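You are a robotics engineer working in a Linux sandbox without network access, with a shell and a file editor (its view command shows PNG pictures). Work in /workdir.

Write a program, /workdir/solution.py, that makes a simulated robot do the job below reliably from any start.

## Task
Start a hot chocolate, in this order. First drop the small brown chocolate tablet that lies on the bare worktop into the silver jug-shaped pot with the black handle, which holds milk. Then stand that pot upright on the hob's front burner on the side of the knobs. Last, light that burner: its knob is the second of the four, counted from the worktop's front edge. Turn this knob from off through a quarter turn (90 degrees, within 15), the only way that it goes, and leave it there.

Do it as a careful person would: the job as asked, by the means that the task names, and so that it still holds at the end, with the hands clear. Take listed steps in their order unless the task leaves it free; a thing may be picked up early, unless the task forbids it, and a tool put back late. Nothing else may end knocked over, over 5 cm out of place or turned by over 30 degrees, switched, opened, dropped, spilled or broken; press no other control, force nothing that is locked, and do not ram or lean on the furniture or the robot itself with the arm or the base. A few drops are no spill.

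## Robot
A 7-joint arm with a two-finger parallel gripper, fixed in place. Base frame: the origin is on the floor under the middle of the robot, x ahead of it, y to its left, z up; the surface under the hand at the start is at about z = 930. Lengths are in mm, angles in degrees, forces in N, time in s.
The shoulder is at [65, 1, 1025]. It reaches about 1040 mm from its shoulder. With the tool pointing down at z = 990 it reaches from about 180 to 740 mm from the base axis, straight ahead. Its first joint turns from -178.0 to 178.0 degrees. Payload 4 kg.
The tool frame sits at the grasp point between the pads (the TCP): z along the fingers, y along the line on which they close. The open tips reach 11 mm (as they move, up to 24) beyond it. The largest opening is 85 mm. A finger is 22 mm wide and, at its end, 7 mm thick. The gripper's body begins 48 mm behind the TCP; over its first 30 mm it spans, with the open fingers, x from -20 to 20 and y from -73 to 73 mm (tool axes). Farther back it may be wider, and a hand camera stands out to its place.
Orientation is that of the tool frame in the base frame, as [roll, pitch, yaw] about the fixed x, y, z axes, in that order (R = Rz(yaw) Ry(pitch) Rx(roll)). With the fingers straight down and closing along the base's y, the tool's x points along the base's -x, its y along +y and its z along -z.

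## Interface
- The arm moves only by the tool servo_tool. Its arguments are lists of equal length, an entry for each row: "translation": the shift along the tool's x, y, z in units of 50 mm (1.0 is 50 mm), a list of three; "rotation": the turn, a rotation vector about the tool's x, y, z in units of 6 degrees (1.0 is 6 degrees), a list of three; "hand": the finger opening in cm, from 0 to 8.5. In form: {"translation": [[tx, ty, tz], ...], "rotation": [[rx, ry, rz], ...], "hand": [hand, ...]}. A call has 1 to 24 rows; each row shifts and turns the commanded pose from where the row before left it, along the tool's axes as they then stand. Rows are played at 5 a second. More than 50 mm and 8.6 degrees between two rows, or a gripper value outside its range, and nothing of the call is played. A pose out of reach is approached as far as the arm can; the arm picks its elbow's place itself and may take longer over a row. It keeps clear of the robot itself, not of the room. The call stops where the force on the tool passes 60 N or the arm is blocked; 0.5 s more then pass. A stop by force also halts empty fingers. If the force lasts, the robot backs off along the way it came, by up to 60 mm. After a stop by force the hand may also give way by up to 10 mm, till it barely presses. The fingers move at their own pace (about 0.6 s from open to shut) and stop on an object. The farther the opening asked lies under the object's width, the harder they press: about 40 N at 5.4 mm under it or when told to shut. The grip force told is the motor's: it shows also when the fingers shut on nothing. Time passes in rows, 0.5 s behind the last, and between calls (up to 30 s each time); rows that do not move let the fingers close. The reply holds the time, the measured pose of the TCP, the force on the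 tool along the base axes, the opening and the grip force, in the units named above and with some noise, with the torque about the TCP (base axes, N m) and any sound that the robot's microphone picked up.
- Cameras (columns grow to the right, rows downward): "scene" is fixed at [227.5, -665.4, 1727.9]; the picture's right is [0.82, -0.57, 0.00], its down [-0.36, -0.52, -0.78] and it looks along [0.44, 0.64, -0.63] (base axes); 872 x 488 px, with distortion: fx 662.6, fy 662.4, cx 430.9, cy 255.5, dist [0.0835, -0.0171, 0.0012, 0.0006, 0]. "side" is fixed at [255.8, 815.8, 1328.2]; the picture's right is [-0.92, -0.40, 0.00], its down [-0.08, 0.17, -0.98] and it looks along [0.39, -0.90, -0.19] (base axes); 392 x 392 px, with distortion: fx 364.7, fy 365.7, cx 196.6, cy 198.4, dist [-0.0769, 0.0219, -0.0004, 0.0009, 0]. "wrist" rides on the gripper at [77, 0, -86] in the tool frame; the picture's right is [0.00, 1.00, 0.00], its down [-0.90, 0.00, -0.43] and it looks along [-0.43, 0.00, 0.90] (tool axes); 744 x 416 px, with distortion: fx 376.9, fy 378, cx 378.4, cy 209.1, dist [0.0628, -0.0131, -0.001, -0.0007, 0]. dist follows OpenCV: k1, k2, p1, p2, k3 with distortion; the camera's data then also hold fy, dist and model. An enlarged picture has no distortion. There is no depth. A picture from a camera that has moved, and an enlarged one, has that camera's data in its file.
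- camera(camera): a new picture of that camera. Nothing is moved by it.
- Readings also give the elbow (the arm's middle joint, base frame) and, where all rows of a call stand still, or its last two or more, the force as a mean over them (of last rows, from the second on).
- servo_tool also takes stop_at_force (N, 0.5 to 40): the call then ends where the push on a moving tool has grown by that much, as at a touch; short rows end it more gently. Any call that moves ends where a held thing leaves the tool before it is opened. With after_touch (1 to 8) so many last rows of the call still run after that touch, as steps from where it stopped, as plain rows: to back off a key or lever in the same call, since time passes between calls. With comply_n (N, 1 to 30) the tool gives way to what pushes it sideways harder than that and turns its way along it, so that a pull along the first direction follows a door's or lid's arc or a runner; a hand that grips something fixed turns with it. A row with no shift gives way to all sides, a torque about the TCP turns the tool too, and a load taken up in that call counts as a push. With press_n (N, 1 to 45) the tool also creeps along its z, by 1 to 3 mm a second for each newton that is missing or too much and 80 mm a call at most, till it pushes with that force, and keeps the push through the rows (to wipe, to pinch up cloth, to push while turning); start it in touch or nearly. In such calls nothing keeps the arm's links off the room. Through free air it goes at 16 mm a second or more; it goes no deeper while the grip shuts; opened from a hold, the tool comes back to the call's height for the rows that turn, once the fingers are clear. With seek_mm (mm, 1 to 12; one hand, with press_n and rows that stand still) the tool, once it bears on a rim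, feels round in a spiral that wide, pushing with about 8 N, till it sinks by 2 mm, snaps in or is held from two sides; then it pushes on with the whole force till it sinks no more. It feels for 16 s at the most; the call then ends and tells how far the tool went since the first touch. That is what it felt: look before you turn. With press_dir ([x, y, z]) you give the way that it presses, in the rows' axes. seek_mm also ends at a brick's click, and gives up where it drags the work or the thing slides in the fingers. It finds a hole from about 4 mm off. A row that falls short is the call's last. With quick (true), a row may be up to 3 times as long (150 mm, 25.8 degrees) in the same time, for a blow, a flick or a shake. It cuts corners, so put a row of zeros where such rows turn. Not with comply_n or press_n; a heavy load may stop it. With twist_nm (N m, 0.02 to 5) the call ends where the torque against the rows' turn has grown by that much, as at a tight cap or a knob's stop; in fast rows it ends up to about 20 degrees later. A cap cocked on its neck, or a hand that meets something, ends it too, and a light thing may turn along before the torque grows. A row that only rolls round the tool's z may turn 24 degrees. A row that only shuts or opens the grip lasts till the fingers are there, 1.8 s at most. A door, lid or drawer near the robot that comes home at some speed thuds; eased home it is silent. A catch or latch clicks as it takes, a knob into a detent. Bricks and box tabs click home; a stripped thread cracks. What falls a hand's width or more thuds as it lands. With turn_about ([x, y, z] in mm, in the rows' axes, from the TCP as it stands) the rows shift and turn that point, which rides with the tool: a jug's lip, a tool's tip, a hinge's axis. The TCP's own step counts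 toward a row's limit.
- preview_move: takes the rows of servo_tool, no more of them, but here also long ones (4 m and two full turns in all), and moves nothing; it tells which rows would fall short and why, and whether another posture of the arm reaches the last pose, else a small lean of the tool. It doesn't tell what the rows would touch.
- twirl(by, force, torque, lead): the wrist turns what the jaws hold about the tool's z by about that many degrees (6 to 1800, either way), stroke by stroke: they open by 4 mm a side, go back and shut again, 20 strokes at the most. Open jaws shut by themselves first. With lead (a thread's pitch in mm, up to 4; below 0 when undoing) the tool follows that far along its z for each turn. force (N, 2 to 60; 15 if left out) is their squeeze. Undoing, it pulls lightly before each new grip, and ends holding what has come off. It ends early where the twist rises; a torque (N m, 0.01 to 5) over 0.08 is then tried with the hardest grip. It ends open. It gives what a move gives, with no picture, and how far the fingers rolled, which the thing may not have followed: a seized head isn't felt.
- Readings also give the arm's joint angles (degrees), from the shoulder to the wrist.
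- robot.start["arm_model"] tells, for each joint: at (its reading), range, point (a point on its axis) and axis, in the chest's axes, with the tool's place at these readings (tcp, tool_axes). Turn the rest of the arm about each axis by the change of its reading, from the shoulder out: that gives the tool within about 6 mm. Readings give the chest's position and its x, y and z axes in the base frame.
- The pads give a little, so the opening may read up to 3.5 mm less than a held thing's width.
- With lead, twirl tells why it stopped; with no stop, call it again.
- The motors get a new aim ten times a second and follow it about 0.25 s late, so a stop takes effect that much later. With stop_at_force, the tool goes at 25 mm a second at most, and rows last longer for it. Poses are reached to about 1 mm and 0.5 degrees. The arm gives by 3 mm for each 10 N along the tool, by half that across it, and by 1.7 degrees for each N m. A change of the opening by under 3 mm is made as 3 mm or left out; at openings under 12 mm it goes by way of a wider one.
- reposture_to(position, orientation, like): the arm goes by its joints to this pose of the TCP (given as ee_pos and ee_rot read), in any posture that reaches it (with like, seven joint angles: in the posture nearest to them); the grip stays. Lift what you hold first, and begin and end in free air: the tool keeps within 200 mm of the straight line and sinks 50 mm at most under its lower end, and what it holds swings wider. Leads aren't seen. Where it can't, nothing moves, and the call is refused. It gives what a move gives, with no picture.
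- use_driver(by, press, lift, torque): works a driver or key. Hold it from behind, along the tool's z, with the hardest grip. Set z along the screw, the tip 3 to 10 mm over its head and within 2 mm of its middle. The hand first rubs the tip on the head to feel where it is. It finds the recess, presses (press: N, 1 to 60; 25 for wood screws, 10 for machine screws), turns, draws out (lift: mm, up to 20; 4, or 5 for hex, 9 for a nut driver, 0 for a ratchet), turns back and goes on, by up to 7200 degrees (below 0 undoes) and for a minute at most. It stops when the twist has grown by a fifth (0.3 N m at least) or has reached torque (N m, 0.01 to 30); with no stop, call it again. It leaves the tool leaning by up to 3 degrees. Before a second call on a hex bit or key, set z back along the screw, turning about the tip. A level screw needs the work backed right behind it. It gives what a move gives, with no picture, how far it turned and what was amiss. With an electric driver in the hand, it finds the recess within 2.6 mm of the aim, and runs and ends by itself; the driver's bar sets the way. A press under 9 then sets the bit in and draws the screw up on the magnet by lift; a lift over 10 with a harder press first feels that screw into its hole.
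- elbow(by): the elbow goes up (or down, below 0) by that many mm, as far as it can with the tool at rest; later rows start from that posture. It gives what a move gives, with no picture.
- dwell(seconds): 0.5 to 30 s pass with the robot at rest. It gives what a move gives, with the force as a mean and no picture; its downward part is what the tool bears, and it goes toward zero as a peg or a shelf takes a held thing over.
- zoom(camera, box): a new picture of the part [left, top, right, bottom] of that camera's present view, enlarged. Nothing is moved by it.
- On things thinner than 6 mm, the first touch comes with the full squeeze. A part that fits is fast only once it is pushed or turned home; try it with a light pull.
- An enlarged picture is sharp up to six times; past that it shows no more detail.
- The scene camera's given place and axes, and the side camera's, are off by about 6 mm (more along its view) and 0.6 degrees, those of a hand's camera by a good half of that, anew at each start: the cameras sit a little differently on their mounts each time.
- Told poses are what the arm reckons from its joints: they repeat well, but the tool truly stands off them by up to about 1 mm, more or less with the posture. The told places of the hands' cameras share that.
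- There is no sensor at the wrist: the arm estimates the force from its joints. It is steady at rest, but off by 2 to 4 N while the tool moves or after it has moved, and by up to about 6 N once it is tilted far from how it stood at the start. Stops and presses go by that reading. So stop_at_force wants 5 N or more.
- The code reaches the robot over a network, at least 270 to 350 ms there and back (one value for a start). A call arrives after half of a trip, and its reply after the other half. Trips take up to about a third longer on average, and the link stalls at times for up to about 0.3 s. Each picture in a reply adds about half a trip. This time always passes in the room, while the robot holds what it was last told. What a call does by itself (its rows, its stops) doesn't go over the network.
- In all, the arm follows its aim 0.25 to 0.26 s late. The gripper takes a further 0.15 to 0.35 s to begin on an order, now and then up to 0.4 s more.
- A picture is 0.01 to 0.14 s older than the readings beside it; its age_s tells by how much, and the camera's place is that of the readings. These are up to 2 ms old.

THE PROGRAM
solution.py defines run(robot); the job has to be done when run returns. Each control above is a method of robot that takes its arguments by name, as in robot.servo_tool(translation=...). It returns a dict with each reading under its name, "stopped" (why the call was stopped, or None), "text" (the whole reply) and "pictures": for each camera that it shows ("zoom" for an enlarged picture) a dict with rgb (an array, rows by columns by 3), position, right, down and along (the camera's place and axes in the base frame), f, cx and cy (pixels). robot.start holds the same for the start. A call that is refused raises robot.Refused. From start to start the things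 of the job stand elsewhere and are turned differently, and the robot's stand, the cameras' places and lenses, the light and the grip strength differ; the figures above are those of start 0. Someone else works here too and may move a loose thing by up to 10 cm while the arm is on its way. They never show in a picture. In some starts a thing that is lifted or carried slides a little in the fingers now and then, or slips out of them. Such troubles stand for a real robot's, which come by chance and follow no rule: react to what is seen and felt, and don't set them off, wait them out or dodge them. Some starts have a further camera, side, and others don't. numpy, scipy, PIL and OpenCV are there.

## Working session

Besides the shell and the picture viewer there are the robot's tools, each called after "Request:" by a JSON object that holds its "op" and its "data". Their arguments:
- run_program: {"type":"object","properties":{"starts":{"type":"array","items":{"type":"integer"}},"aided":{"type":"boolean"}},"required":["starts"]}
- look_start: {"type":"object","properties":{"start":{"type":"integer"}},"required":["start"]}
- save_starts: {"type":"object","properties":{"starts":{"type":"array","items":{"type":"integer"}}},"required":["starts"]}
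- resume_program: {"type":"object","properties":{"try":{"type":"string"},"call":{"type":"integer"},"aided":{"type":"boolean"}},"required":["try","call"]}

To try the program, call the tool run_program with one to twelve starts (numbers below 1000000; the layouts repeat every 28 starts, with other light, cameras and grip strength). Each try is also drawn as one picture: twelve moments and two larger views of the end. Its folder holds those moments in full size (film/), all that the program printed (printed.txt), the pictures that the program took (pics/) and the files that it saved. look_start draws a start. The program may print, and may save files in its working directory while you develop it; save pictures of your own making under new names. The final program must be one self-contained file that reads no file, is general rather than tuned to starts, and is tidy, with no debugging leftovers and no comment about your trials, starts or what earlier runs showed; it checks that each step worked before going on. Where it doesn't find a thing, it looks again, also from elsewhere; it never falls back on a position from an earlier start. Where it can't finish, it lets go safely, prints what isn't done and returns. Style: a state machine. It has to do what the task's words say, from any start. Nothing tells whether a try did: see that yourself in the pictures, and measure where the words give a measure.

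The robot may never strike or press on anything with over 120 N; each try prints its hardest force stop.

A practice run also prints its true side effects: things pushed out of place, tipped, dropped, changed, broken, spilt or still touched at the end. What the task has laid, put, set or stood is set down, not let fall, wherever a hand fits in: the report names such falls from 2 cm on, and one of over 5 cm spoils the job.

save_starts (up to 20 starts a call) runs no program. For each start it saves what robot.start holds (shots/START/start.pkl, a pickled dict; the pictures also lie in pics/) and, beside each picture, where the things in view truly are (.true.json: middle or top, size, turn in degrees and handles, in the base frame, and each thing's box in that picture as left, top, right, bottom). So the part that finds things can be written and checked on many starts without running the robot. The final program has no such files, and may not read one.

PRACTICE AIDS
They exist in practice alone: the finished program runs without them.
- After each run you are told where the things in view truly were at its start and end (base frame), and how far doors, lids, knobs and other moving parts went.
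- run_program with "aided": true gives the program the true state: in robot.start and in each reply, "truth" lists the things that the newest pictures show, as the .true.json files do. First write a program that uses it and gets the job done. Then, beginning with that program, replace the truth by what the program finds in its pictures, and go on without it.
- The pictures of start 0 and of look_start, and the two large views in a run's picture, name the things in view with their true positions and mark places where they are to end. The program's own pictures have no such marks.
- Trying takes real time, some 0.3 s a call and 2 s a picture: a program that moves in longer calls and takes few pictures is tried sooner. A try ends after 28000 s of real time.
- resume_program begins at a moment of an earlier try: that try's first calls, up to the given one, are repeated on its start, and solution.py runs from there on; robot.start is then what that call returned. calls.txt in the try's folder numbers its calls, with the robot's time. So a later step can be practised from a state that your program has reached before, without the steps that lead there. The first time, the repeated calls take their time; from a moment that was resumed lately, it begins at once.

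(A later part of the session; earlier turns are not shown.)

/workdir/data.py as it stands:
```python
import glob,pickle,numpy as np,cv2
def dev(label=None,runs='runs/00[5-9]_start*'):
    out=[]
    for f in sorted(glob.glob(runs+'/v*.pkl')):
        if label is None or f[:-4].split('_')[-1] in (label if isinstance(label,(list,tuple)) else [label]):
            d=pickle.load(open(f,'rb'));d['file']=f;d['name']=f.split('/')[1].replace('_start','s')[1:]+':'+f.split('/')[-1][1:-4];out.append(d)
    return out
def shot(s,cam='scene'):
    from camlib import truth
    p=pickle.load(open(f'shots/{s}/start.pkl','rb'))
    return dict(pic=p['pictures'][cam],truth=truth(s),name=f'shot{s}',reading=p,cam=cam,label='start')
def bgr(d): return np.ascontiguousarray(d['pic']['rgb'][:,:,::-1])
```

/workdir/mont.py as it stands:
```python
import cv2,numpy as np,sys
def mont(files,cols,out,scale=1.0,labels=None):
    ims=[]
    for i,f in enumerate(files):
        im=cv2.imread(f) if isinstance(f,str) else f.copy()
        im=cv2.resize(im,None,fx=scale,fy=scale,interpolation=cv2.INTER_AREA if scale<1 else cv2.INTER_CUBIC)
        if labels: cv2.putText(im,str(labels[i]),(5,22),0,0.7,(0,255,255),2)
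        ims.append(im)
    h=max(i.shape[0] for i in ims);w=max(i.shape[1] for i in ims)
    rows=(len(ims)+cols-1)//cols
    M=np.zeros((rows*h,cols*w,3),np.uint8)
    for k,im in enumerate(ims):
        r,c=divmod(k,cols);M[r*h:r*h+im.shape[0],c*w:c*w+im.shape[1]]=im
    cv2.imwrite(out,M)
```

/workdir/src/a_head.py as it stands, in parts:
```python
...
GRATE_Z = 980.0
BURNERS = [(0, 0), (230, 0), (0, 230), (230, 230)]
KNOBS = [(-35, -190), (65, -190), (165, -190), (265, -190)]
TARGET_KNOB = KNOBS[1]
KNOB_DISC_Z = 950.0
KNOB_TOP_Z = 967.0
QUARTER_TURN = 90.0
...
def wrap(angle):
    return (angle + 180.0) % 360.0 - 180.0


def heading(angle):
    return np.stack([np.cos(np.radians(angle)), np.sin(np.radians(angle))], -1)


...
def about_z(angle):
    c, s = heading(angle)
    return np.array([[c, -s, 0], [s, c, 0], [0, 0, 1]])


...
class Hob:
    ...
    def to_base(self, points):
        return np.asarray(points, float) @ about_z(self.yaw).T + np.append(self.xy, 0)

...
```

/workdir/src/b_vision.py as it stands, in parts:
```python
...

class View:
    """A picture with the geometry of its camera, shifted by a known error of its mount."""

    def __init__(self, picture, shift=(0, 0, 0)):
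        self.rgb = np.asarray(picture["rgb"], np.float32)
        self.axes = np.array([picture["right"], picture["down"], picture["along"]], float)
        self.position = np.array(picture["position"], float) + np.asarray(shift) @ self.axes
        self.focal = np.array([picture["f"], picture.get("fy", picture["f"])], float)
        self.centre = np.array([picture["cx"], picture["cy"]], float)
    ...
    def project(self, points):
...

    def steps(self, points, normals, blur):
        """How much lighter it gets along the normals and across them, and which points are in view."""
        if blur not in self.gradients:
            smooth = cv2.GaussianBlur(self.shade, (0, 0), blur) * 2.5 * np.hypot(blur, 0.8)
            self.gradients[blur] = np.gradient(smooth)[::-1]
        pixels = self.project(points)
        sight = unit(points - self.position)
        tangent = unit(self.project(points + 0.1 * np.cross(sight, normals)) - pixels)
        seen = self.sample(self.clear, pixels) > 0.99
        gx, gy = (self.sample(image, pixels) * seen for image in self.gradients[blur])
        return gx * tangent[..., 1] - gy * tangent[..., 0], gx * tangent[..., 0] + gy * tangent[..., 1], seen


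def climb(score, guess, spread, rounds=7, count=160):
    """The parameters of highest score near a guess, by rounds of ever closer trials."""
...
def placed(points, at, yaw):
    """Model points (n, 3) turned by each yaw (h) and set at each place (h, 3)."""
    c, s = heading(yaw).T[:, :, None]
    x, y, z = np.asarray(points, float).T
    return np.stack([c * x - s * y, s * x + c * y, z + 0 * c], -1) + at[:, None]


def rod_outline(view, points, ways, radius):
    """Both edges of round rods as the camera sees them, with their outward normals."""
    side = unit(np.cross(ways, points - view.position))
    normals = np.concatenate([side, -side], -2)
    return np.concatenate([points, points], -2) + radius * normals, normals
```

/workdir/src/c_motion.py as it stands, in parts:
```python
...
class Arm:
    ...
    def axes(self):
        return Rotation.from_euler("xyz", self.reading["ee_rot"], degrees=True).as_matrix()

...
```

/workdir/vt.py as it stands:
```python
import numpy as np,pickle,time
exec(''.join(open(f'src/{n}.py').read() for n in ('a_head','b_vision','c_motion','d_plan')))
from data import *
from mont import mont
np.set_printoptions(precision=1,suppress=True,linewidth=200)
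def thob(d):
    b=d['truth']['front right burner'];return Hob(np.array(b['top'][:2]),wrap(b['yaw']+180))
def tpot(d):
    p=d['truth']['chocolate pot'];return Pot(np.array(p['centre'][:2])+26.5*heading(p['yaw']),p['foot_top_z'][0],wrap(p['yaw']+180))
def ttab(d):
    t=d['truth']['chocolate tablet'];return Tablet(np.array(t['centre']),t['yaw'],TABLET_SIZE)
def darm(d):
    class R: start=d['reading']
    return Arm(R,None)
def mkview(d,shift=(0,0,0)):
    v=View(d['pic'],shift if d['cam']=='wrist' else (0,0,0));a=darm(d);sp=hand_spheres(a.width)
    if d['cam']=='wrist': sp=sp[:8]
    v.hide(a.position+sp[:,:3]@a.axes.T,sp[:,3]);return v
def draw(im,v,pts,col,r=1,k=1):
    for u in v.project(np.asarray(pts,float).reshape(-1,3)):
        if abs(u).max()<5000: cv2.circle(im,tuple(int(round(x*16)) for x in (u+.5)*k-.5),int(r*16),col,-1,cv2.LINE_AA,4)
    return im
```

View /workdir/v/m.png

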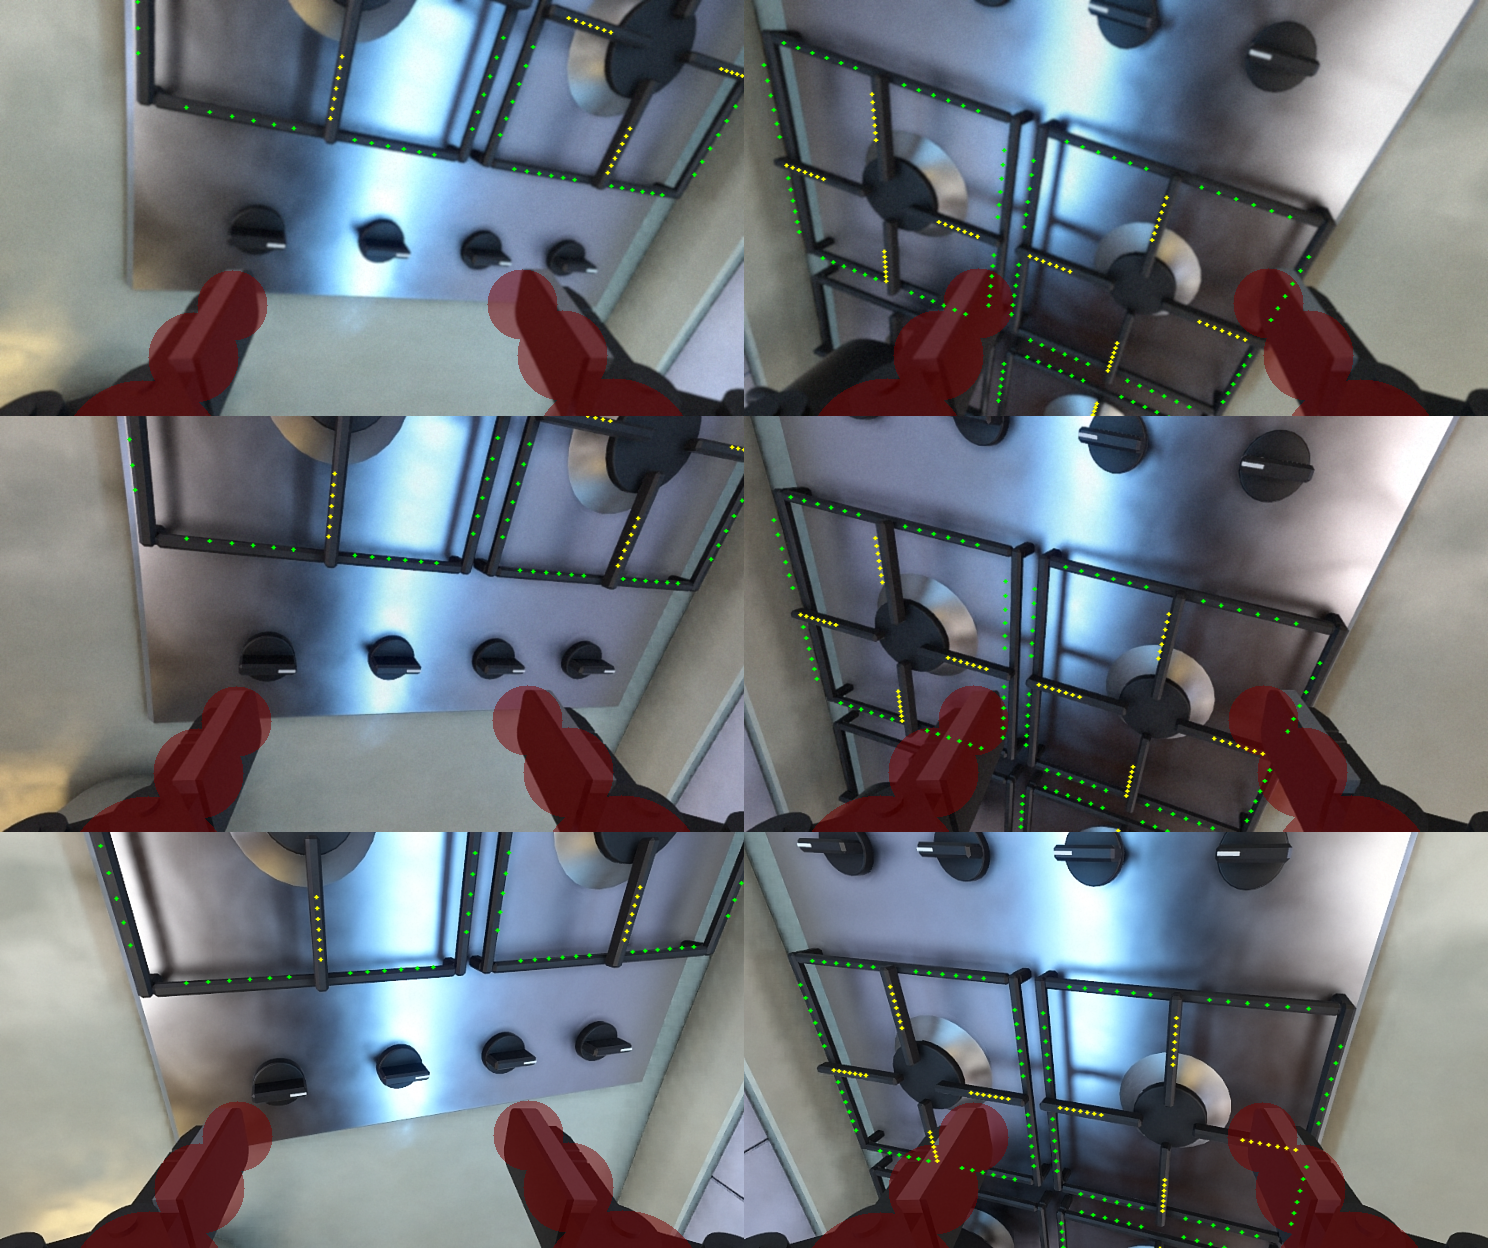

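```bash
cd /workdir && cat > t2.py <<'E'
from vt import *
import copy
D=dev(['hob','knob0','knob1']);S={}
for d in D: S.setdefault(d['name'].split(':')[0],[]).append((mkview(d),thob(d),d))
def model(m):
    a,zf,rf,zg,rg,zd,rd,zm,cm=m;P=[];W=[];R=[];G=[]
    for b in BURNERS[:3]:
        for k in range(4):
            u=heading(90*k);w=heading(90*k+90)
            for t in np.r_[-80:-15:12,20:85:12]: P.append([*(b+a*u+t*w),zf]);W.append([*w,0]);R.append(rf)
            for t in np.r_[55:92:6]: P.append([*(b+t*u),zg]);W.append([*u,0]);R.append(rg)
    A=heading(np.arange(0,360,15.));C=np.concatenate([np.c_[k+rd*A,np.full(len(A),zd)] for k in KNOBS]);CN=np.tile(np.c_[A,0*A[:,0]],(4,1))
    return np.array(P),np.array(W),np.array(R)[:,None],C,CN
def cam(v,e):
    w=copy.copy(v);w.position=v.position+e[:3]@v.axes;w.axes=Rotation.from_rotvec(e[3:],degrees=True).as_matrix().T@v.axes;return w
def sc(views,M,e,blur):
    P,W,R,C,CN=M;tot=0
    for v,h,d in views:
        w=cam(v,e);Rz=about_z(h.yaw).T
        p,nn=rod_outline(w,h.to_base(P),W@Rz,np.r_[R,R]);al,ac,se=w.steps(np.r_[p,h.to_base(C)],np.r_[nn,CN@Rz],blur);tot+=np.tanh(al/.7).sum()
    return tot
m=np.array([103,963,4.3,972,4.5,947,19,967,12]);E={k:np.zeros(6) for k in S}
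for it in range(3):
    M=model(m)
    for k,views in S.items():
        if it==0: E[k][:3]=climb(lambda T:np.array([sc(views,M,np.r_[t,0,0,0],3) for t in T]),np.zeros(3),[4,4,4],4,60)
        r=minimize(lambda e:-sc(views,M,e*[1,1,1,.2,.2,.2],1.5),E[k]/[1,1,1,.2,.2,.2],method='Nelder-Mead',options=dict(initial_simplex=E[k]/[1,1,1,.2,.2,.2]+np.r_[np.zeros((1,6)),np.eye(6)*1.5],xatol=.05,fatol=.05));E[k]=r.x*[1,1,1,.2,.2,.2]
    def f(x):
        M=model(np.r_[x,967,12]);return -sum(sc(v,M,E[k],1.5) for k,v in S.items())
    r=minimize(f,m[:7],method='Nelder-Mead',options=dict(initial_simplex=m[:7]+np.r_[np.zeros((1,7)),np.eye(7)],xatol=.1,fatol=1));m[:7]=r.x;print(m,-r.fun)
np.set_printoptions(precision=2)
for k in S: print(k,E[k])
print(np.mean(list(E.values()),0),np.std(list(E.values()),0))
pickle.dump(E,open('camerr.pkl','wb'))
out=[];M=model(m)
for k in ('06s4','05s7'):
  for v,h,d in S[k]:
    w=cam(v,E[k]);im=cv2.resize(bgr(d),None,fx=1.3,fy=1.3);P,W,R,C,CN=M
    draw(im,w,rod_outline(w,h.to_base(P),W@about_z(h.yaw).T,np.r_[R,R])[0],(0,255,0),1,1.3);draw(im,w,h.to_base(C),(0,255,255),1,1.3);draw(im,w,h.to_base([[k[0]+t,k[1],967] for k in KNOBS for t in(6,18)]),(0,0,255),1.2,1.3);out.append(im)
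mont(out[:6],2,'v/m.png')
E
time python t2.py
```

```text
[103.7 962.8   4.5 972.2   4.8 944.8  20.7 967.   12. ] 3985.8550368058886
[104.1 962.5   4.5 972.2   5.1 945.2  20.8 967.   12. ] 4587.444644702871
[104.1 962.4   4.4 972.2   5.1 945.3  20.8 967.   12. ] 4608.408832285248
05s1 [-2.61  0.32 -2.84 -0.08  0.01  0.4 ]
05s3 [-2.76 -1.09 -3.18  0.18 -0.13  0.2 ]
05s6 [-0.67 -2.96 -2.99 -0.18  0.23 -0.23]
05s7 [ 1.57  1.85  2.85 -0.51 -0.06  0.02]
06s1 [-2.55  0.64 -2.86 -0.03  0.02  0.4 ]
06s10 [-1.4  -0.05 -7.46  0.06  0.02  0.02]
06s11 [-1.18  7.04 -1.98  0.46  0.2  -0.25]
06s2 [-3.99 -1.73  1.78 -0.34 -0.09  0.29]
06s4 [ 1.88  1.59  0.76  0.04  0.33 -0.09]
06s5 [ 1.49 -3.81  0.91 -0.36 -0.04 -0.13]
06s8 [-1.28 -0.86  2.55  0.02  0.19 -0.04]
06s9 [ 1.55 -2.46 -2.8   0.25  0.3   0.07]
[-0.83 -0.13 -1.27 -0.04  0.08  0.05] [1.93 2.74 2.92 0.27 0.15 0.22]
real	0m16.983s
user	0m16.553s
sys	0m0.628s
```

View /workdir/v/m.png

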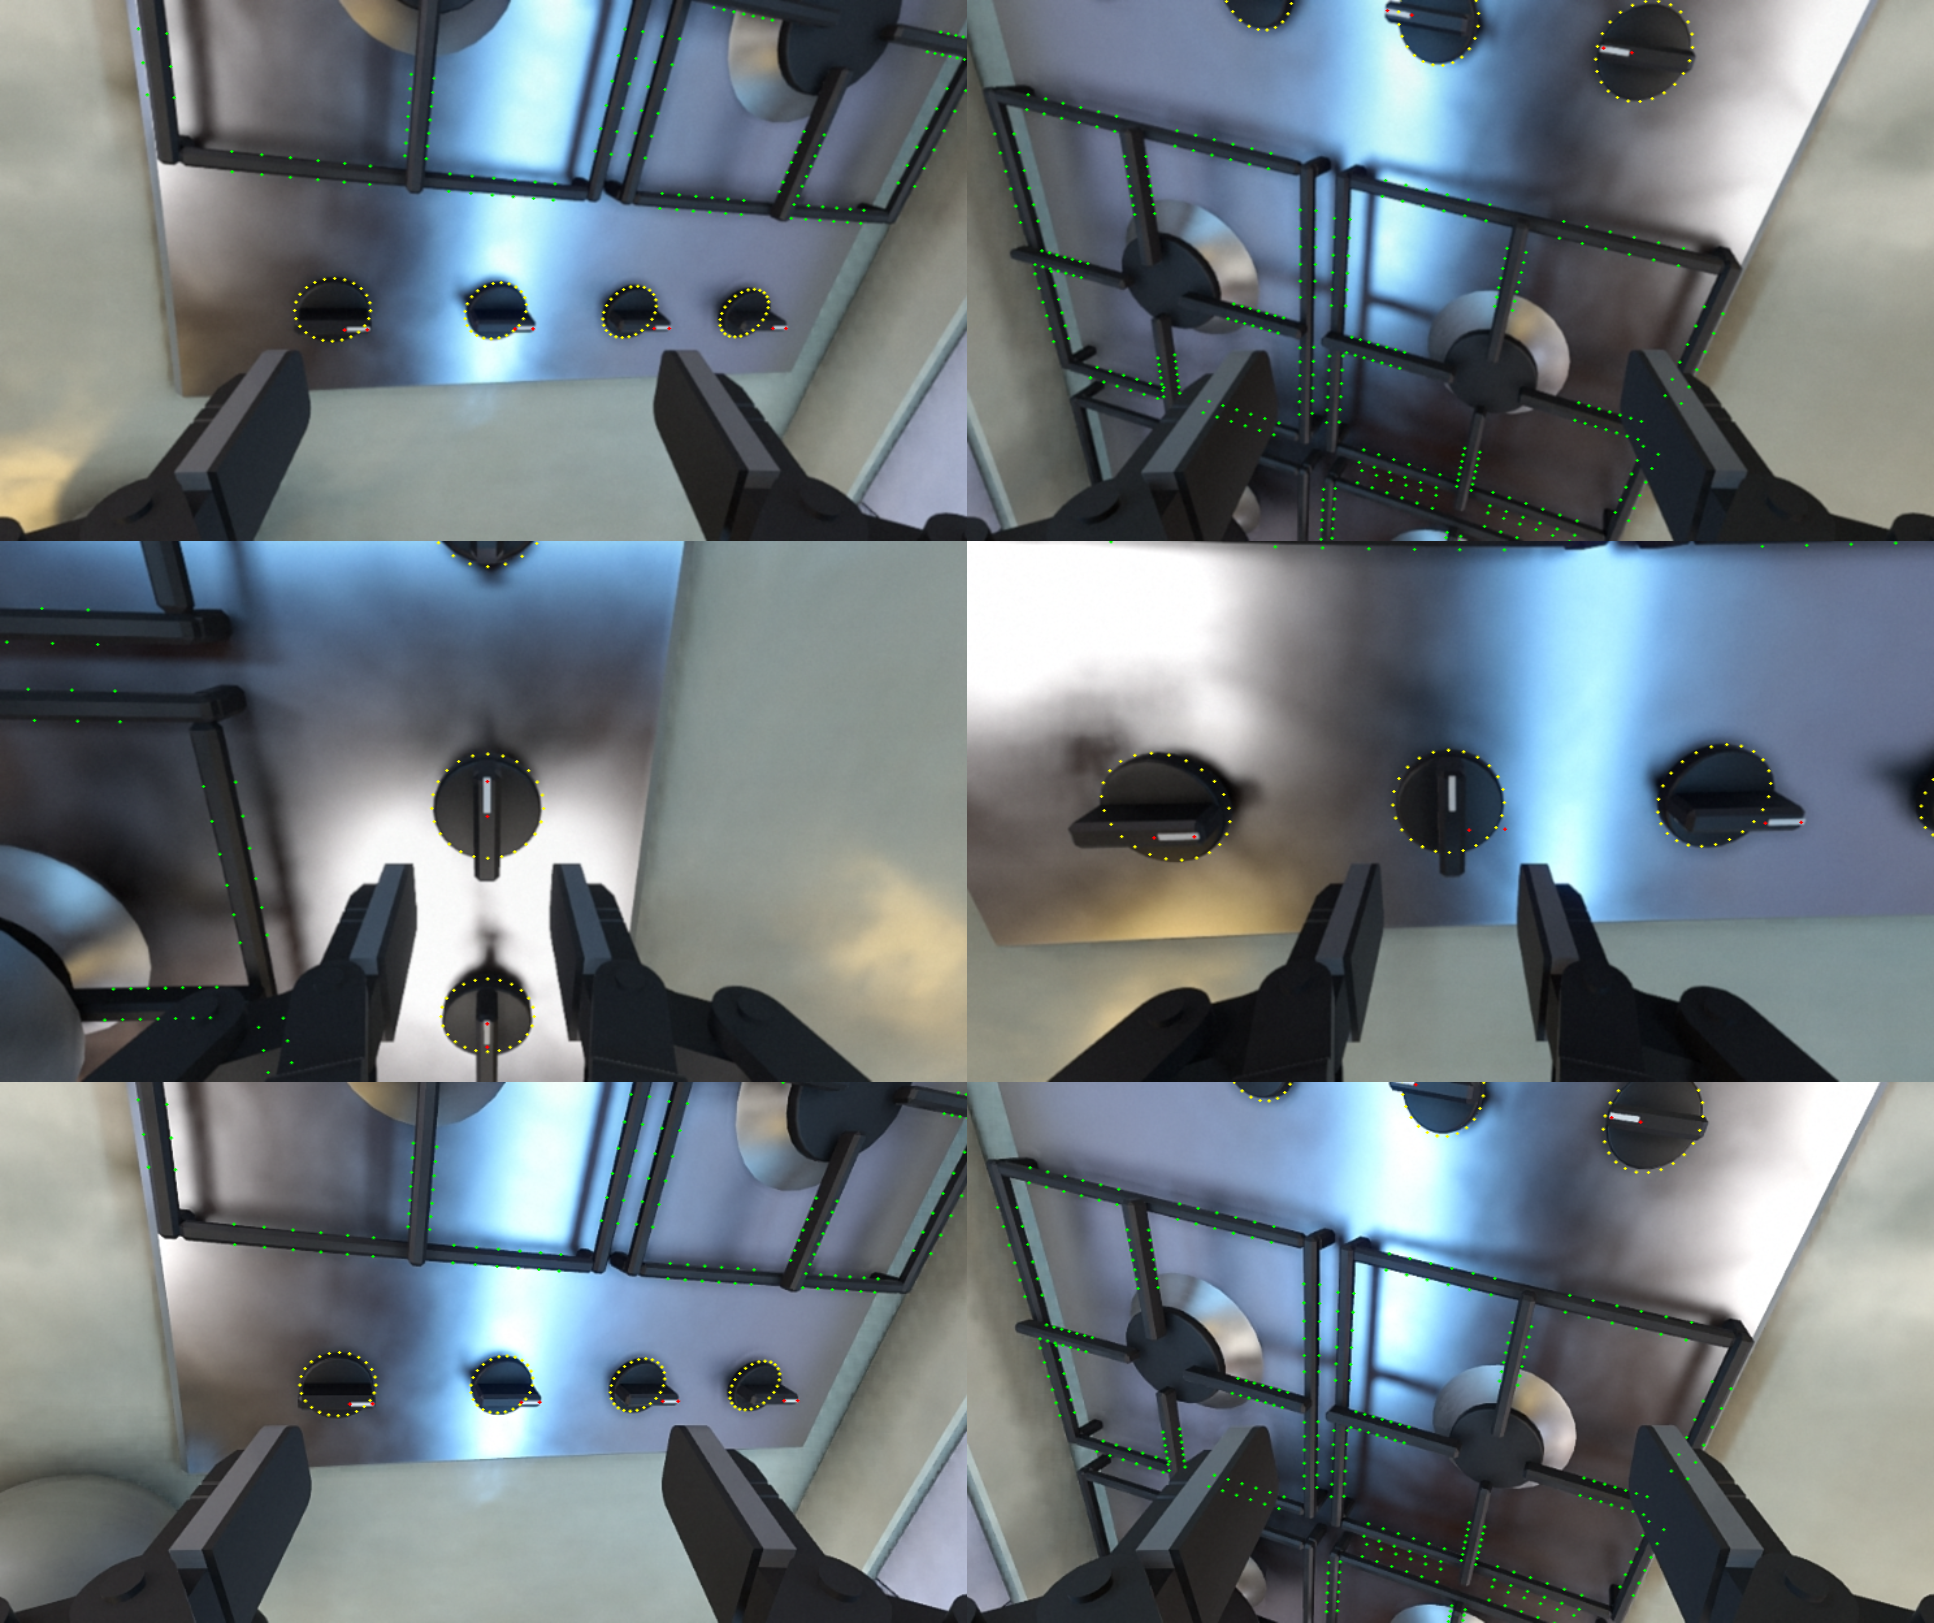

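```bash
cd /workdir && python - <<'E'
s=open('src/b_vision.py').read()
s=s.replace('''    def steps(self''','''    def from_above(self, image, z):
        """The image laid out on the map, as if all that it shows were at height z, and where that is in view."""
        pixels = self.project(np.dstack([MAP, np.full(MAP.shape[:2], z)])).astype(np.float32)
        laid = cv2.remap(image, pixels, None, cv2.INTER_LINEAR, borderMode=cv2.BORDER_REPLICATE)
        return laid, cv2.remap(self.clear, pixels, None, cv2.INTER_LINEAR) > 0.99

    def steps(self''')
s=s.replace('''class View:''','''MAP_STEP = 3.0
MAP = np.dstack(np.meshgrid(np.arange(-150, 1100, MAP_STEP), np.arange(-1100, 1100, MAP_STEP)))


class View:''')
s+='''

def circle(radius, z, count):
    """Points of a level circle and their outward normals."""
    normals = np.c_[heading(np.arange(count) * 360 / count), np.zeros(count)]
    return radius * normals + [0, 0, z], normals


def darkness(shade, width):
    """How much darker than their surroundings the things narrower than that width are."""
    return cv2.morphologyEx(shade, cv2.MORPH_BLACKHAT, np.ones((int(width / MAP_STEP) | 1,) * 2, np.uint8))


def correlate(image, offsets, weights):
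    """At each place of the map, the weighted sum of the image at these offsets from it."""
    cells = np.round(offsets / MAP_STEP).astype(int)
    half = np.abs(cells).max()
    kernel = np.zeros((2 * half + 1, 2 * half + 1), np.float32)
    np.add.at(kernel, (cells[:, 1] + half, cells[:, 0] + half), weights)
    return cv2.filter2D(image.astype(np.float32), -1, kernel, borderType=cv2.BORDER_CONSTANT)


def peaks(score, count, apart):
    """Map cells of the highest scores, at least that far apart."""
    score, found = score.copy(), []
    for _ in range(count):
        cell = np.unravel_index(np.argmax(score), score.shape)
        if score[cell] <= 0:
            break
        found.append(cell)
        score[np.linalg.norm(MAP - MAP[cell], axis=-1) < apart] = 0
    return found


# ---------------------------------------------------------------- finding the hob

HOB_PIVOT = np.array([40.0, -110.0, 0.0])


def grate_rods():
    """Points along the grate's rods in the hob's frame, and the rods' directions."""
    points, ways = [], []
    for burner, angle in itertools.product(BURNERS, (0, 90, 180, 270)):
        out, along = heading(angle), heading(angle + 90)
        for offset in (-75, -50, -25, 25, 50, 75):
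            points.append([*(burner + GRATE_HALF * out + offset * along), GRATE_FRAME_Z])
            ways.append([*along, 0])
        for offset in (58, 74, 90):
            points.append([*(burner + offset * out), GRATE_ARM_Z])
            ways.append([*out, 0])
    return np.array(points), np.array(ways)


def hob_evidence(view, trials, blur):
    """For each trial (pivot x, y, z, yaw), how well dark rods and knobs show, and at how many points."""
    at, yaw = trials[:, :3], trials[:, 3]
    rods, ways = grate_rods()
    points, normals = rod_outline(view, placed(rods - HOB_PIVOT, at, yaw), placed(ways, 0 * at, yaw), ROD_RADIUS)
    disc, disc_normals = circle(KNOB_RADIUS, KNOB_EDGE_Z, 16)
    discs = np.vstack([disc + [*knob, 0] for knob in KNOBS])
    points = np.hstack([points, placed(discs - HOB_PIVOT, at, yaw)])
    normals = np.hstack([normals, placed(np.tile(disc_normals, (len(KNOBS), 1)), 0 * at, yaw)])
    along, _, seen = view.steps(points, normals, blur)
    return np.tanh(along / 0.7).sum(1), seen.sum(1)


def fit_hob(view, hob, spread):
    """The pivot's place and the yaw as they appear in this view, and the evidence for them."""
    best = np.r_[hob.to_base(HOB_PIVOT), hob.yaw]
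    pixel = np.linalg.norm(best[:3] + [0, 0, GRATE_Z] - view.position) / view.focal[0]
    for blur, span in ((3.0 / pixel, spread), (1.0, 1.5)):
        best = climb(lambda trials: hob_evidence(view, trials, blur)[0], best, span * np.array([1, 1, 0.7, 0.15]))
    total, seen = hob_evidence(view, best[None], 1.0)
    return best, total[0] / max(seen[0], 100)


def hob_at(pivot_xy, yaw):
    return Hob(pivot_xy - (about_z(yaw) @ HOB_PIVOT)[:2], yaw)


def find_hob(view):
    """The hob anywhere in the view, or None."""
    shade, seen = view.from_above(view.shade, GRATE_FRAME_Z)
    thin = cv2.GaussianBlur(np.tanh(darkness(shade, 22) / 0.4) * seen, (0, 0), 1.2)
    thin -= cv2.GaussianBlur(thin, (0, 0), 6)
    blobs = cv2.GaussianBlur(np.tanh(darkness(shade, 70) / 0.8) * seen, (0, 0), 3)
    blobs -= cv2.GaussianBlur(blobs, (0, 0), 10)
    rods = grate_rods()[0] - HOB_PIVOT
    knobs = np.c_[KNOBS, np.zeros(len(KNOBS))] - HOB_PIVOT
    yaws = np.arange(-90, 91, 2.0)
    scores = np.array([correlate(thin, (rods @ about_z(yaw).T)[:, :2], 1)
                       + correlate(blobs, (knobs @ about_z(yaw).T)[:, :2], 8) for yaw in yaws])
    fits = [fit_hob(view, hob_at(MAP[cell], yaws[scores[:, cell[0], cell[1]].argmax()]), 4.0)
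            for cell in peaks(scores.max(0), 1, 40)]
    fits=[(f,q) for f,q in fits]
    sm=scores.max(0);view.dbg=[sm[c] for c in peaks(sm,3,40)],fits[0]
    return hob_at(fits[0][0][:2],fits[0][0][3])


def calibrate(views, hob):
    """The hob's true place and the error of the hand camera's mount, from views from opposite sides."""
    fits, qualities = zip(*(fit_hob(view, hob, 10.0) for view in views))
    design = np.vstack([np.c_[np.eye(3)[:, :2], -view.axes.T] for view in views])
    observed = np.concatenate([fit[:3] for fit in fits])
    solution = np.linalg.lstsq(design, observed, rcond=None)[0]
    views[0].dbg=qualities,observed-design@solution,[f[3] for f in fits]
    return hob_at(solution[:2], np.mean([fit[3] for fit in fits])), solution[2:]
'''
open('src/b_vision.py','w').write(s)
s=open('src/a_head.py').read()
s=s.replace('''BURNERS = ''','''GRATE_HALF, GRATE_FRAME_Z, GRATE_ARM_Z, ROD_RADIUS = 104.0, 962.4, 972.2, 4.6
BURNERS = ''').replace('''KNOB_DISC_Z = 950.0
''','''KNOB_RADIUS, KNOB_EDGE_Z = 20.8, 945.3
KNOB_DISC_Z = 950.0
''')
open('src/a_head.py','w').write(s)
s=open('vt.py').read()
s=s.replace("    if d['cam']=='wrist': sp=sp[:8]\n","    if d['cam']=='wrist': sp=sp[:8]+[0,0,0,3]\n")
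open('vt.py','w').write(s)
E
nproc; cat > t3.py <<'E'
from vt import *
from multiprocessing import Pool
cv2.setNumThreads(1)
D=dev('home')+[shot(s) for s in range(40)]
def one(i):
    d=D[i];t=time.time();v=mkview(d);h=find_hob(v);T=thob(d)
    return d['name'],(h.xy-T.xy).round(1),round(wrap(h.yaw-T.yaw),1),np.array(v.dbg[0]),round(v.dbg[1][0][2],1),round(v.dbg[1][1],2),round(time.time()-t,1)
with Pool() as p:
    for r in p.map(one,range(len(D))): print(*r)
E
time python t3.py
```

```text
2
05s1:01_home [18.3 21.4] -0.4 [26.3 21.6 18.4] -2.5 0.41 2.6
05s3:01_home [12.8  6.1] -0.7 [20.4 19.4 17.7] -15.7 0.28 2.5
05s6:01_home [-37.6  -0.9] 0.5 [30.2 25.9 21.8] 19.7 0.45 2.4
05s7:01_home [1.3 6.1] -0.7 [26.1 21.3 21.2] -11.3 0.34 2.4
06s1:01_home [18.3 21.4] -0.4 [26.3 21.6 18.3] -2.5 0.41 2.5
06s10:01_home [ 4.2 -0.1] -0.4 [28.2 24.  20.1] 7.4 0.52 2.4
06s11:01_home [3.8 7.9] -0.4 [31.5 24.1 22.2] 2.9 0.43 2.3
06s2:01_home [-7.7 -1.7] -0.5 [37.8 27.7 27. ] -2.9 0.7 2.6
06s4:01_home [99.1  9.9] -0.9 [18.9 18.4 17.5] -6.4 0.17 2.5
06s5:01_home [10.3  4.1] -0.4 [33.1 25.2 23.6] 1.3 0.43 2.5
06s8:01_home [5.7 4.1] -0.2 [31.1 24.5 21.1] -17.8 0.42 2.5
06s9:01_home [6.6 3.9] 0.6 [39.3 30.6 24.9] -17.9 0.44 2.5
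shot0 [17.1 20.6] -0.4 [25.4 21.5 17.3] -11.5 0.37 2.5
shot1 [15.5 16.6] -0.3 [27.  21.5 19. ] 2.0 0.41 2.4
shot2 [-7.7 -1.7] -0.5 [37.7 27.7 26.9] -3.0 0.7 2.3
shot3 [12.3  4.2] -0.8 [16.9 16.8 16.4] -12.8 0.25 2.5
shot4 [99.3 12. ] -1.1 [19.2 17.7 17.1] -9.0 0.17 2.7
shot5 [10.3  4.3] -0.4 [33.3 25.1 23. ] 1.3 0.45 2.6
shot6 [-37.4  -0.9] 0.5 [30.  25.5 21.7] 19.4 0.46 2.7
shot7 [1.4 6.3] -0.7 [25.6 21.5 21.1] -11.5 0.33 2.7
shot8 [5.6 4.1] -0.2 [30.8 24.3 20.7] -17.8 0.42 2.7
shot9 [6.4 3.8] 0.6 [39.1 30.5 25.8] -17.4 0.45 2.4
shot10 [10.1  4.6] -0.4 [19.7 19.3 18.1] 0.5 0.38 2.6
shot11 [3.3 7.6] -0.3 [32.  24.3 22.4] 3.3 0.46 2.6
shot12 [ 0.1 -4.1] -0.4 [19.  18.4 14.7] -10.7 0.41 2.6
shot13 [1.6 1.3] 0.5 [32.4 25.6 25.3] -6.5 0.71 2.6
shot14 [113.3  -7. ] -0.8 [21.9 17.4 15.9] 6.5 0.3 2.6
shot15 [11.9 -3. ] 0.4 [42.1 29.  28.7] -0.5 0.73 2.6
shot16 [ -9.5 -19.3] 0.7 [30.3 26.1 22.8] 15.3 0.39 2.7
shot17 [ 0.8 -4.1] -0.5 [30.4 23.9 22. ] -4.1 0.48 2.7
shot18 [5.3 8.3] -0.2 [28.6 24.9 19.5] -9.3 0.37 2.8
shot19 [ -3.8 -12.8] 0.4 [19.3 18.2 14.6] 10.1 0.35 2.7
shot20 [-1.9  5.4] 0.1 [47.4 33.4 32.8] -14.0 0.49 2.8
shot21 [-6.3 26.3] 0.1 [20.1 19.2 18.3] -9.6 0.25 2.7
shot22 [ -4.3 -10.2] 0.4 [28.8 23.9 21.5] 0.4 0.53 2.8
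shot23 [0.9 3.2] -0.6 [25.4 21.9 20.8] -10.6 0.34 2.6
shot24 [-2.8 10.6] 1.2 [17.6 16.3 15.5] 4.4 0.24 2.6
shot25 [-1.3  9.5] -0.7 [33.4 27.7 23.3] -13.8 0.46 2.7
shot26 [-16.4 -22.3] 0.7 [36.  27.2 24.8] 6.4 0.4 2.6
shot27 [ -4.5 -15.2] 0.0 [29.3 25.  20.6] 2.7 0.37 2.6
shot28 [  1.4 -30.5] -0.4 [33.6 25.7 23.5] 4.0 0.38 2.6
shot29 [ 3.6 20.9] 0.2 [31.5 23.1 21.4] -6.6 0.45 2.7
shot30 [17.8  6.8] -0.8 [32.  25.6 21.1] -12.0 0.49 2.7
shot31 [ 5.9 -7.5] 0.0 [46.4 31.4 30.7] -6.5 0.61 2.7
shot32 [-109.    12.1] 0.3 [17.7 17.6 16.3] -13.9 0.28 2.7
shot33 [-18.9 -19.2] 0.3 [29.4 24.5 21.3] 9.5 0.38 2.7
shot34 [ 64.5 -78.6] -0.9 [24.9 24.1 18.9] 10.7 0.24 2.6
shot35 [1.  6.9] 0.4 [26.4 21.9 18.8] -1.7 0.51 2.5
shot36 [6.8 1.2] -1.0 [32.4 25.4 23.2] -8.7 0.46 2.6
shot37 [12.4  8.2] -0.1 [40.7 29.3 28.5] 7.9 0.75 2.8
shot38 [-26.4   9.7] 0.7 [24.7 23.3 17. ] -1.5 0.41 2.7
shot39 [-11.5 -16.5] 0.2 [33.5 29.  22.5] 4.2 0.43 2.7
real	1m13.238s
user	2m9.139s
sys	0m5.755s
```

```bash
cd /workdir && python - <<'E'
s=open('src/b_vision.py').read()
a=s.index("    fits = [fit_hob(view, hob_at(MAP[cell]");b=s.index("def calibrate")
s=s[:a]+'''    fits = [fit_hob(view, hob_at(MAP[cell], yaws[scores[:, cell[0], cell[1]].argmax()]), 4.0)
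            for cell in peaks(scores.max(0), 6, 40)]
    fits.sort(key=lambda f:-f[1]*f[2])
    view.dbg=fits
    return hob_at(fits[0][0][:2],fits[0][0][3])


'''+s[b:]
s=s.replace("return best, total[0] / max(seen[0], 100)","return best, total[0] / max(seen[0], 100),seen[0]")
s=s.replace("np.arange(-90, 91, 2.0)","np.arange(-90, 91, 3.0)")
open('src/b_vision.py','w').write(s)
E
cat > t3.py <<'E'
from vt import *
from multiprocessing import Pool
cv2.setNumThreads(1)
D=[d for d in dev('home') if d['name'][:5] in('06s4:','05s3:')]+[shot(s) for s in (3,4,10,12,14,19,21,24,32,34,38)]+dev('hob')[::3]+dev('hob')[1::6]
def one(i):
    d=D[i];t=time.time();v=mkview(d);h=find_hob(v);T=thob(d)
    return d['name'],[(int(np.linalg.norm(hob_at(f[0][:2],f[0][3]).xy-T.xy)),round(float(f[1]),2),int(f[2])) for f in v.dbg[:4]],round(time.time()-t,1)
with Pool() as p:
    for r in p.map(one,range(len(D))): print(*r)
mont([bgr(shot(s)) for s in (4,14,21,24,32,34)],3,'v/m.png',.72,(4,14,21,24,32,34))
E
time python t3.py
```

```text
05s3:01_home [(15, 0.28, 348), (96, 0.26, 302), (115, 0.18, 352), (349, 0.14, 350)] 2.9
06s4:01_home [(10, 0.22, 352), (109, 0.19, 352), (99, 0.17, 352), (209, 0.1, 348)] 2.9
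shot3 [(16, 0.28, 282), (101, 0.23, 260), (225, 0.12, 325), (460, 0.13, 276)] 2.8
shot4 [(9, 0.22, 318), (99, 0.17, 352), (207, 0.14, 287), (330, 0.12, 304)] 2.8
shot10 [(11, 0.38, 225), (7, 0.34, 236), (98, 0.24, 208), (116, 0.11, 270)] 3.0
shot12 [(4, 0.41, 230), (118, 0.25, 265), (92, 0.29, 220), (189, 0.23, 237)] 2.9
shot14 [(18, 0.45, 224), (13, 0.37, 223), (113, 0.3, 239), (95, 0.19, 250)] 3.0
shot19 [(12, 0.35, 231), (111, 0.22, 254), (101, 0.24, 218), (198, 0.22, 240)] 3.0
shot21 [(25, 0.27, 348), (112, 0.26, 296), (101, 0.19, 352), (331, 0.13, 322)] 2.8
shot24 [(12, 0.25, 352), (98, 0.21, 351), (113, 0.2, 352), (84, 0.11, 352)] 2.7
shot32 [(16, 0.26, 306), (109, 0.28, 261), (212, 0.17, 307), (234, 0.17, 296)] 2.7
shot34 [(16, 0.37, 352), (101, 0.24, 352), (110, 0.24, 352), (199, 0.18, 352)] 2.7
shot38 [(28, 0.41, 265), (90, 0.22, 319), (120, 0.24, 253), (175, 0.15, 352)] 3.0
05s1:02_hob [(2, 0.61, 130), (100, 0.39, 130), (99, 0.36, 123), (210, 0.28, 118)] 2.5
05s3:03_hob [(5, 0.46, 196), (232, 0.4, 174), (225, 0.32, 213), (105, 0.27, 181)] 2.6
05s7:02_hob [(5, 0.66, 124), (99, 0.4, 123), (104, 0.42, 115), (132, 0.29, 120)] 2.5
06s1:03_hob [(2, 0.39, 205), (230, 0.35, 191), (227, 0.31, 217), (102, 0.23, 172)] 2.6
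06s11:02_hob [(2, 0.64, 127), (100, 0.4, 123), (100, 0.39, 119), (330, 0.19, 179)] 2.8
06s2:03_hob [(4, 0.42, 203), (228, 0.37, 189), (225, 0.32, 220), (104, 0.25, 169)] 3.0
06s5:02_hob [(2, 0.63, 127), (97, 0.4, 127), (199, 0.3, 113), (334, 0.19, 167)] 2.8
06s8:03_hob [(1, 0.47, 185), (228, 0.41, 171), (229, 0.34, 208), (101, 0.26, 173)] 2.7
05s1:03_hob [(2, 0.39, 204), (230, 0.35, 191), (227, 0.31, 216), (102, 0.23, 173)] 2.6
05s7:03_hob [(5, 0.43, 190), (224, 0.37, 185), (231, 0.31, 221), (98, 0.25, 171)] 2.7
06s11:03_hob [(4, 0.44, 198), (226, 0.38, 184), (231, 0.32, 223), (98, 0.24, 183)] 2.7
06s5:03_hob [(0, 0.42, 195), (230, 0.31, 214), (230, 0.37, 179), (99, 0.24, 174)] 2.6
real	0m36.362s
user	1m7.469s
sys	0m1.990s
```

View /workdir/v/m.png

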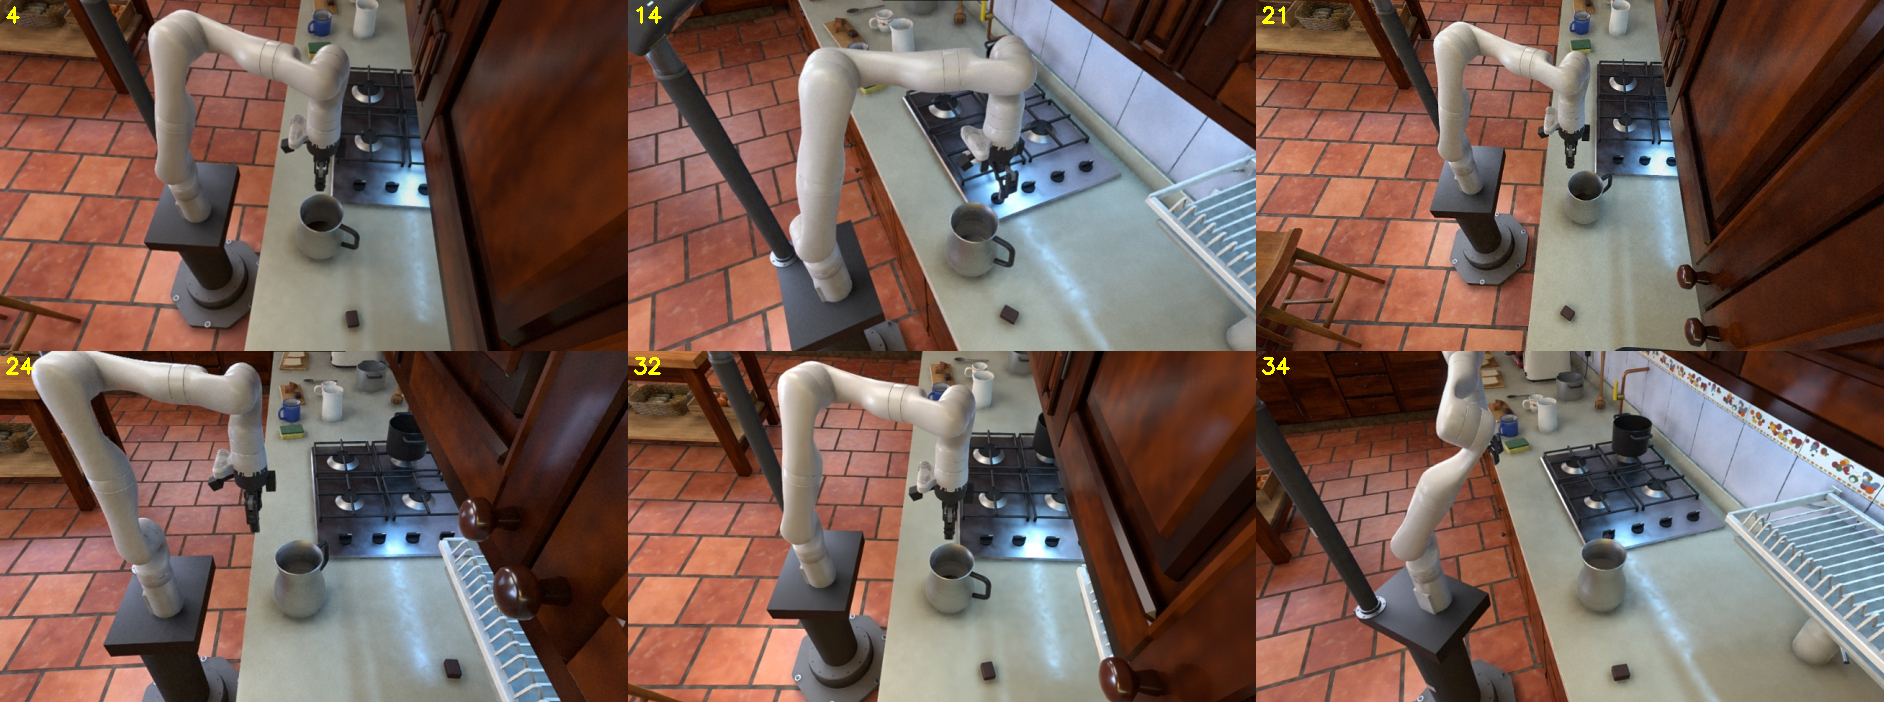

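```bash
cd /workdir && cat > t4.py <<'E'
from vt import *
out=[];out2=[]
for s in range(0,28):
    d=shot(s);v=mkview(d);p=tpot(d);u=v.project(p.mouth-[0,0,60]).astype(int);im=cv2.copyMakeBorder(bgr(d),100,100,100,100,0)
    out.append(cv2.resize(im[u[1]+20:u[1]+180,u[0]+20:u[0]+180],None,fx=1.7,fy=1.7,interpolation=cv2.INTER_CUBIC))
mont(out,7,'v/m.png',1,range(28))
D=[d for d in dev(['potview','over','prepot','placed']) if d['name'][:5] in('05s3:','06s2:','06s10','05s6:')]
mont([bgr(d) for d in D],4,'v/m2.png',.64,[d['name'] for d in D])
E
python t4.py
```

```text
(no output)
```

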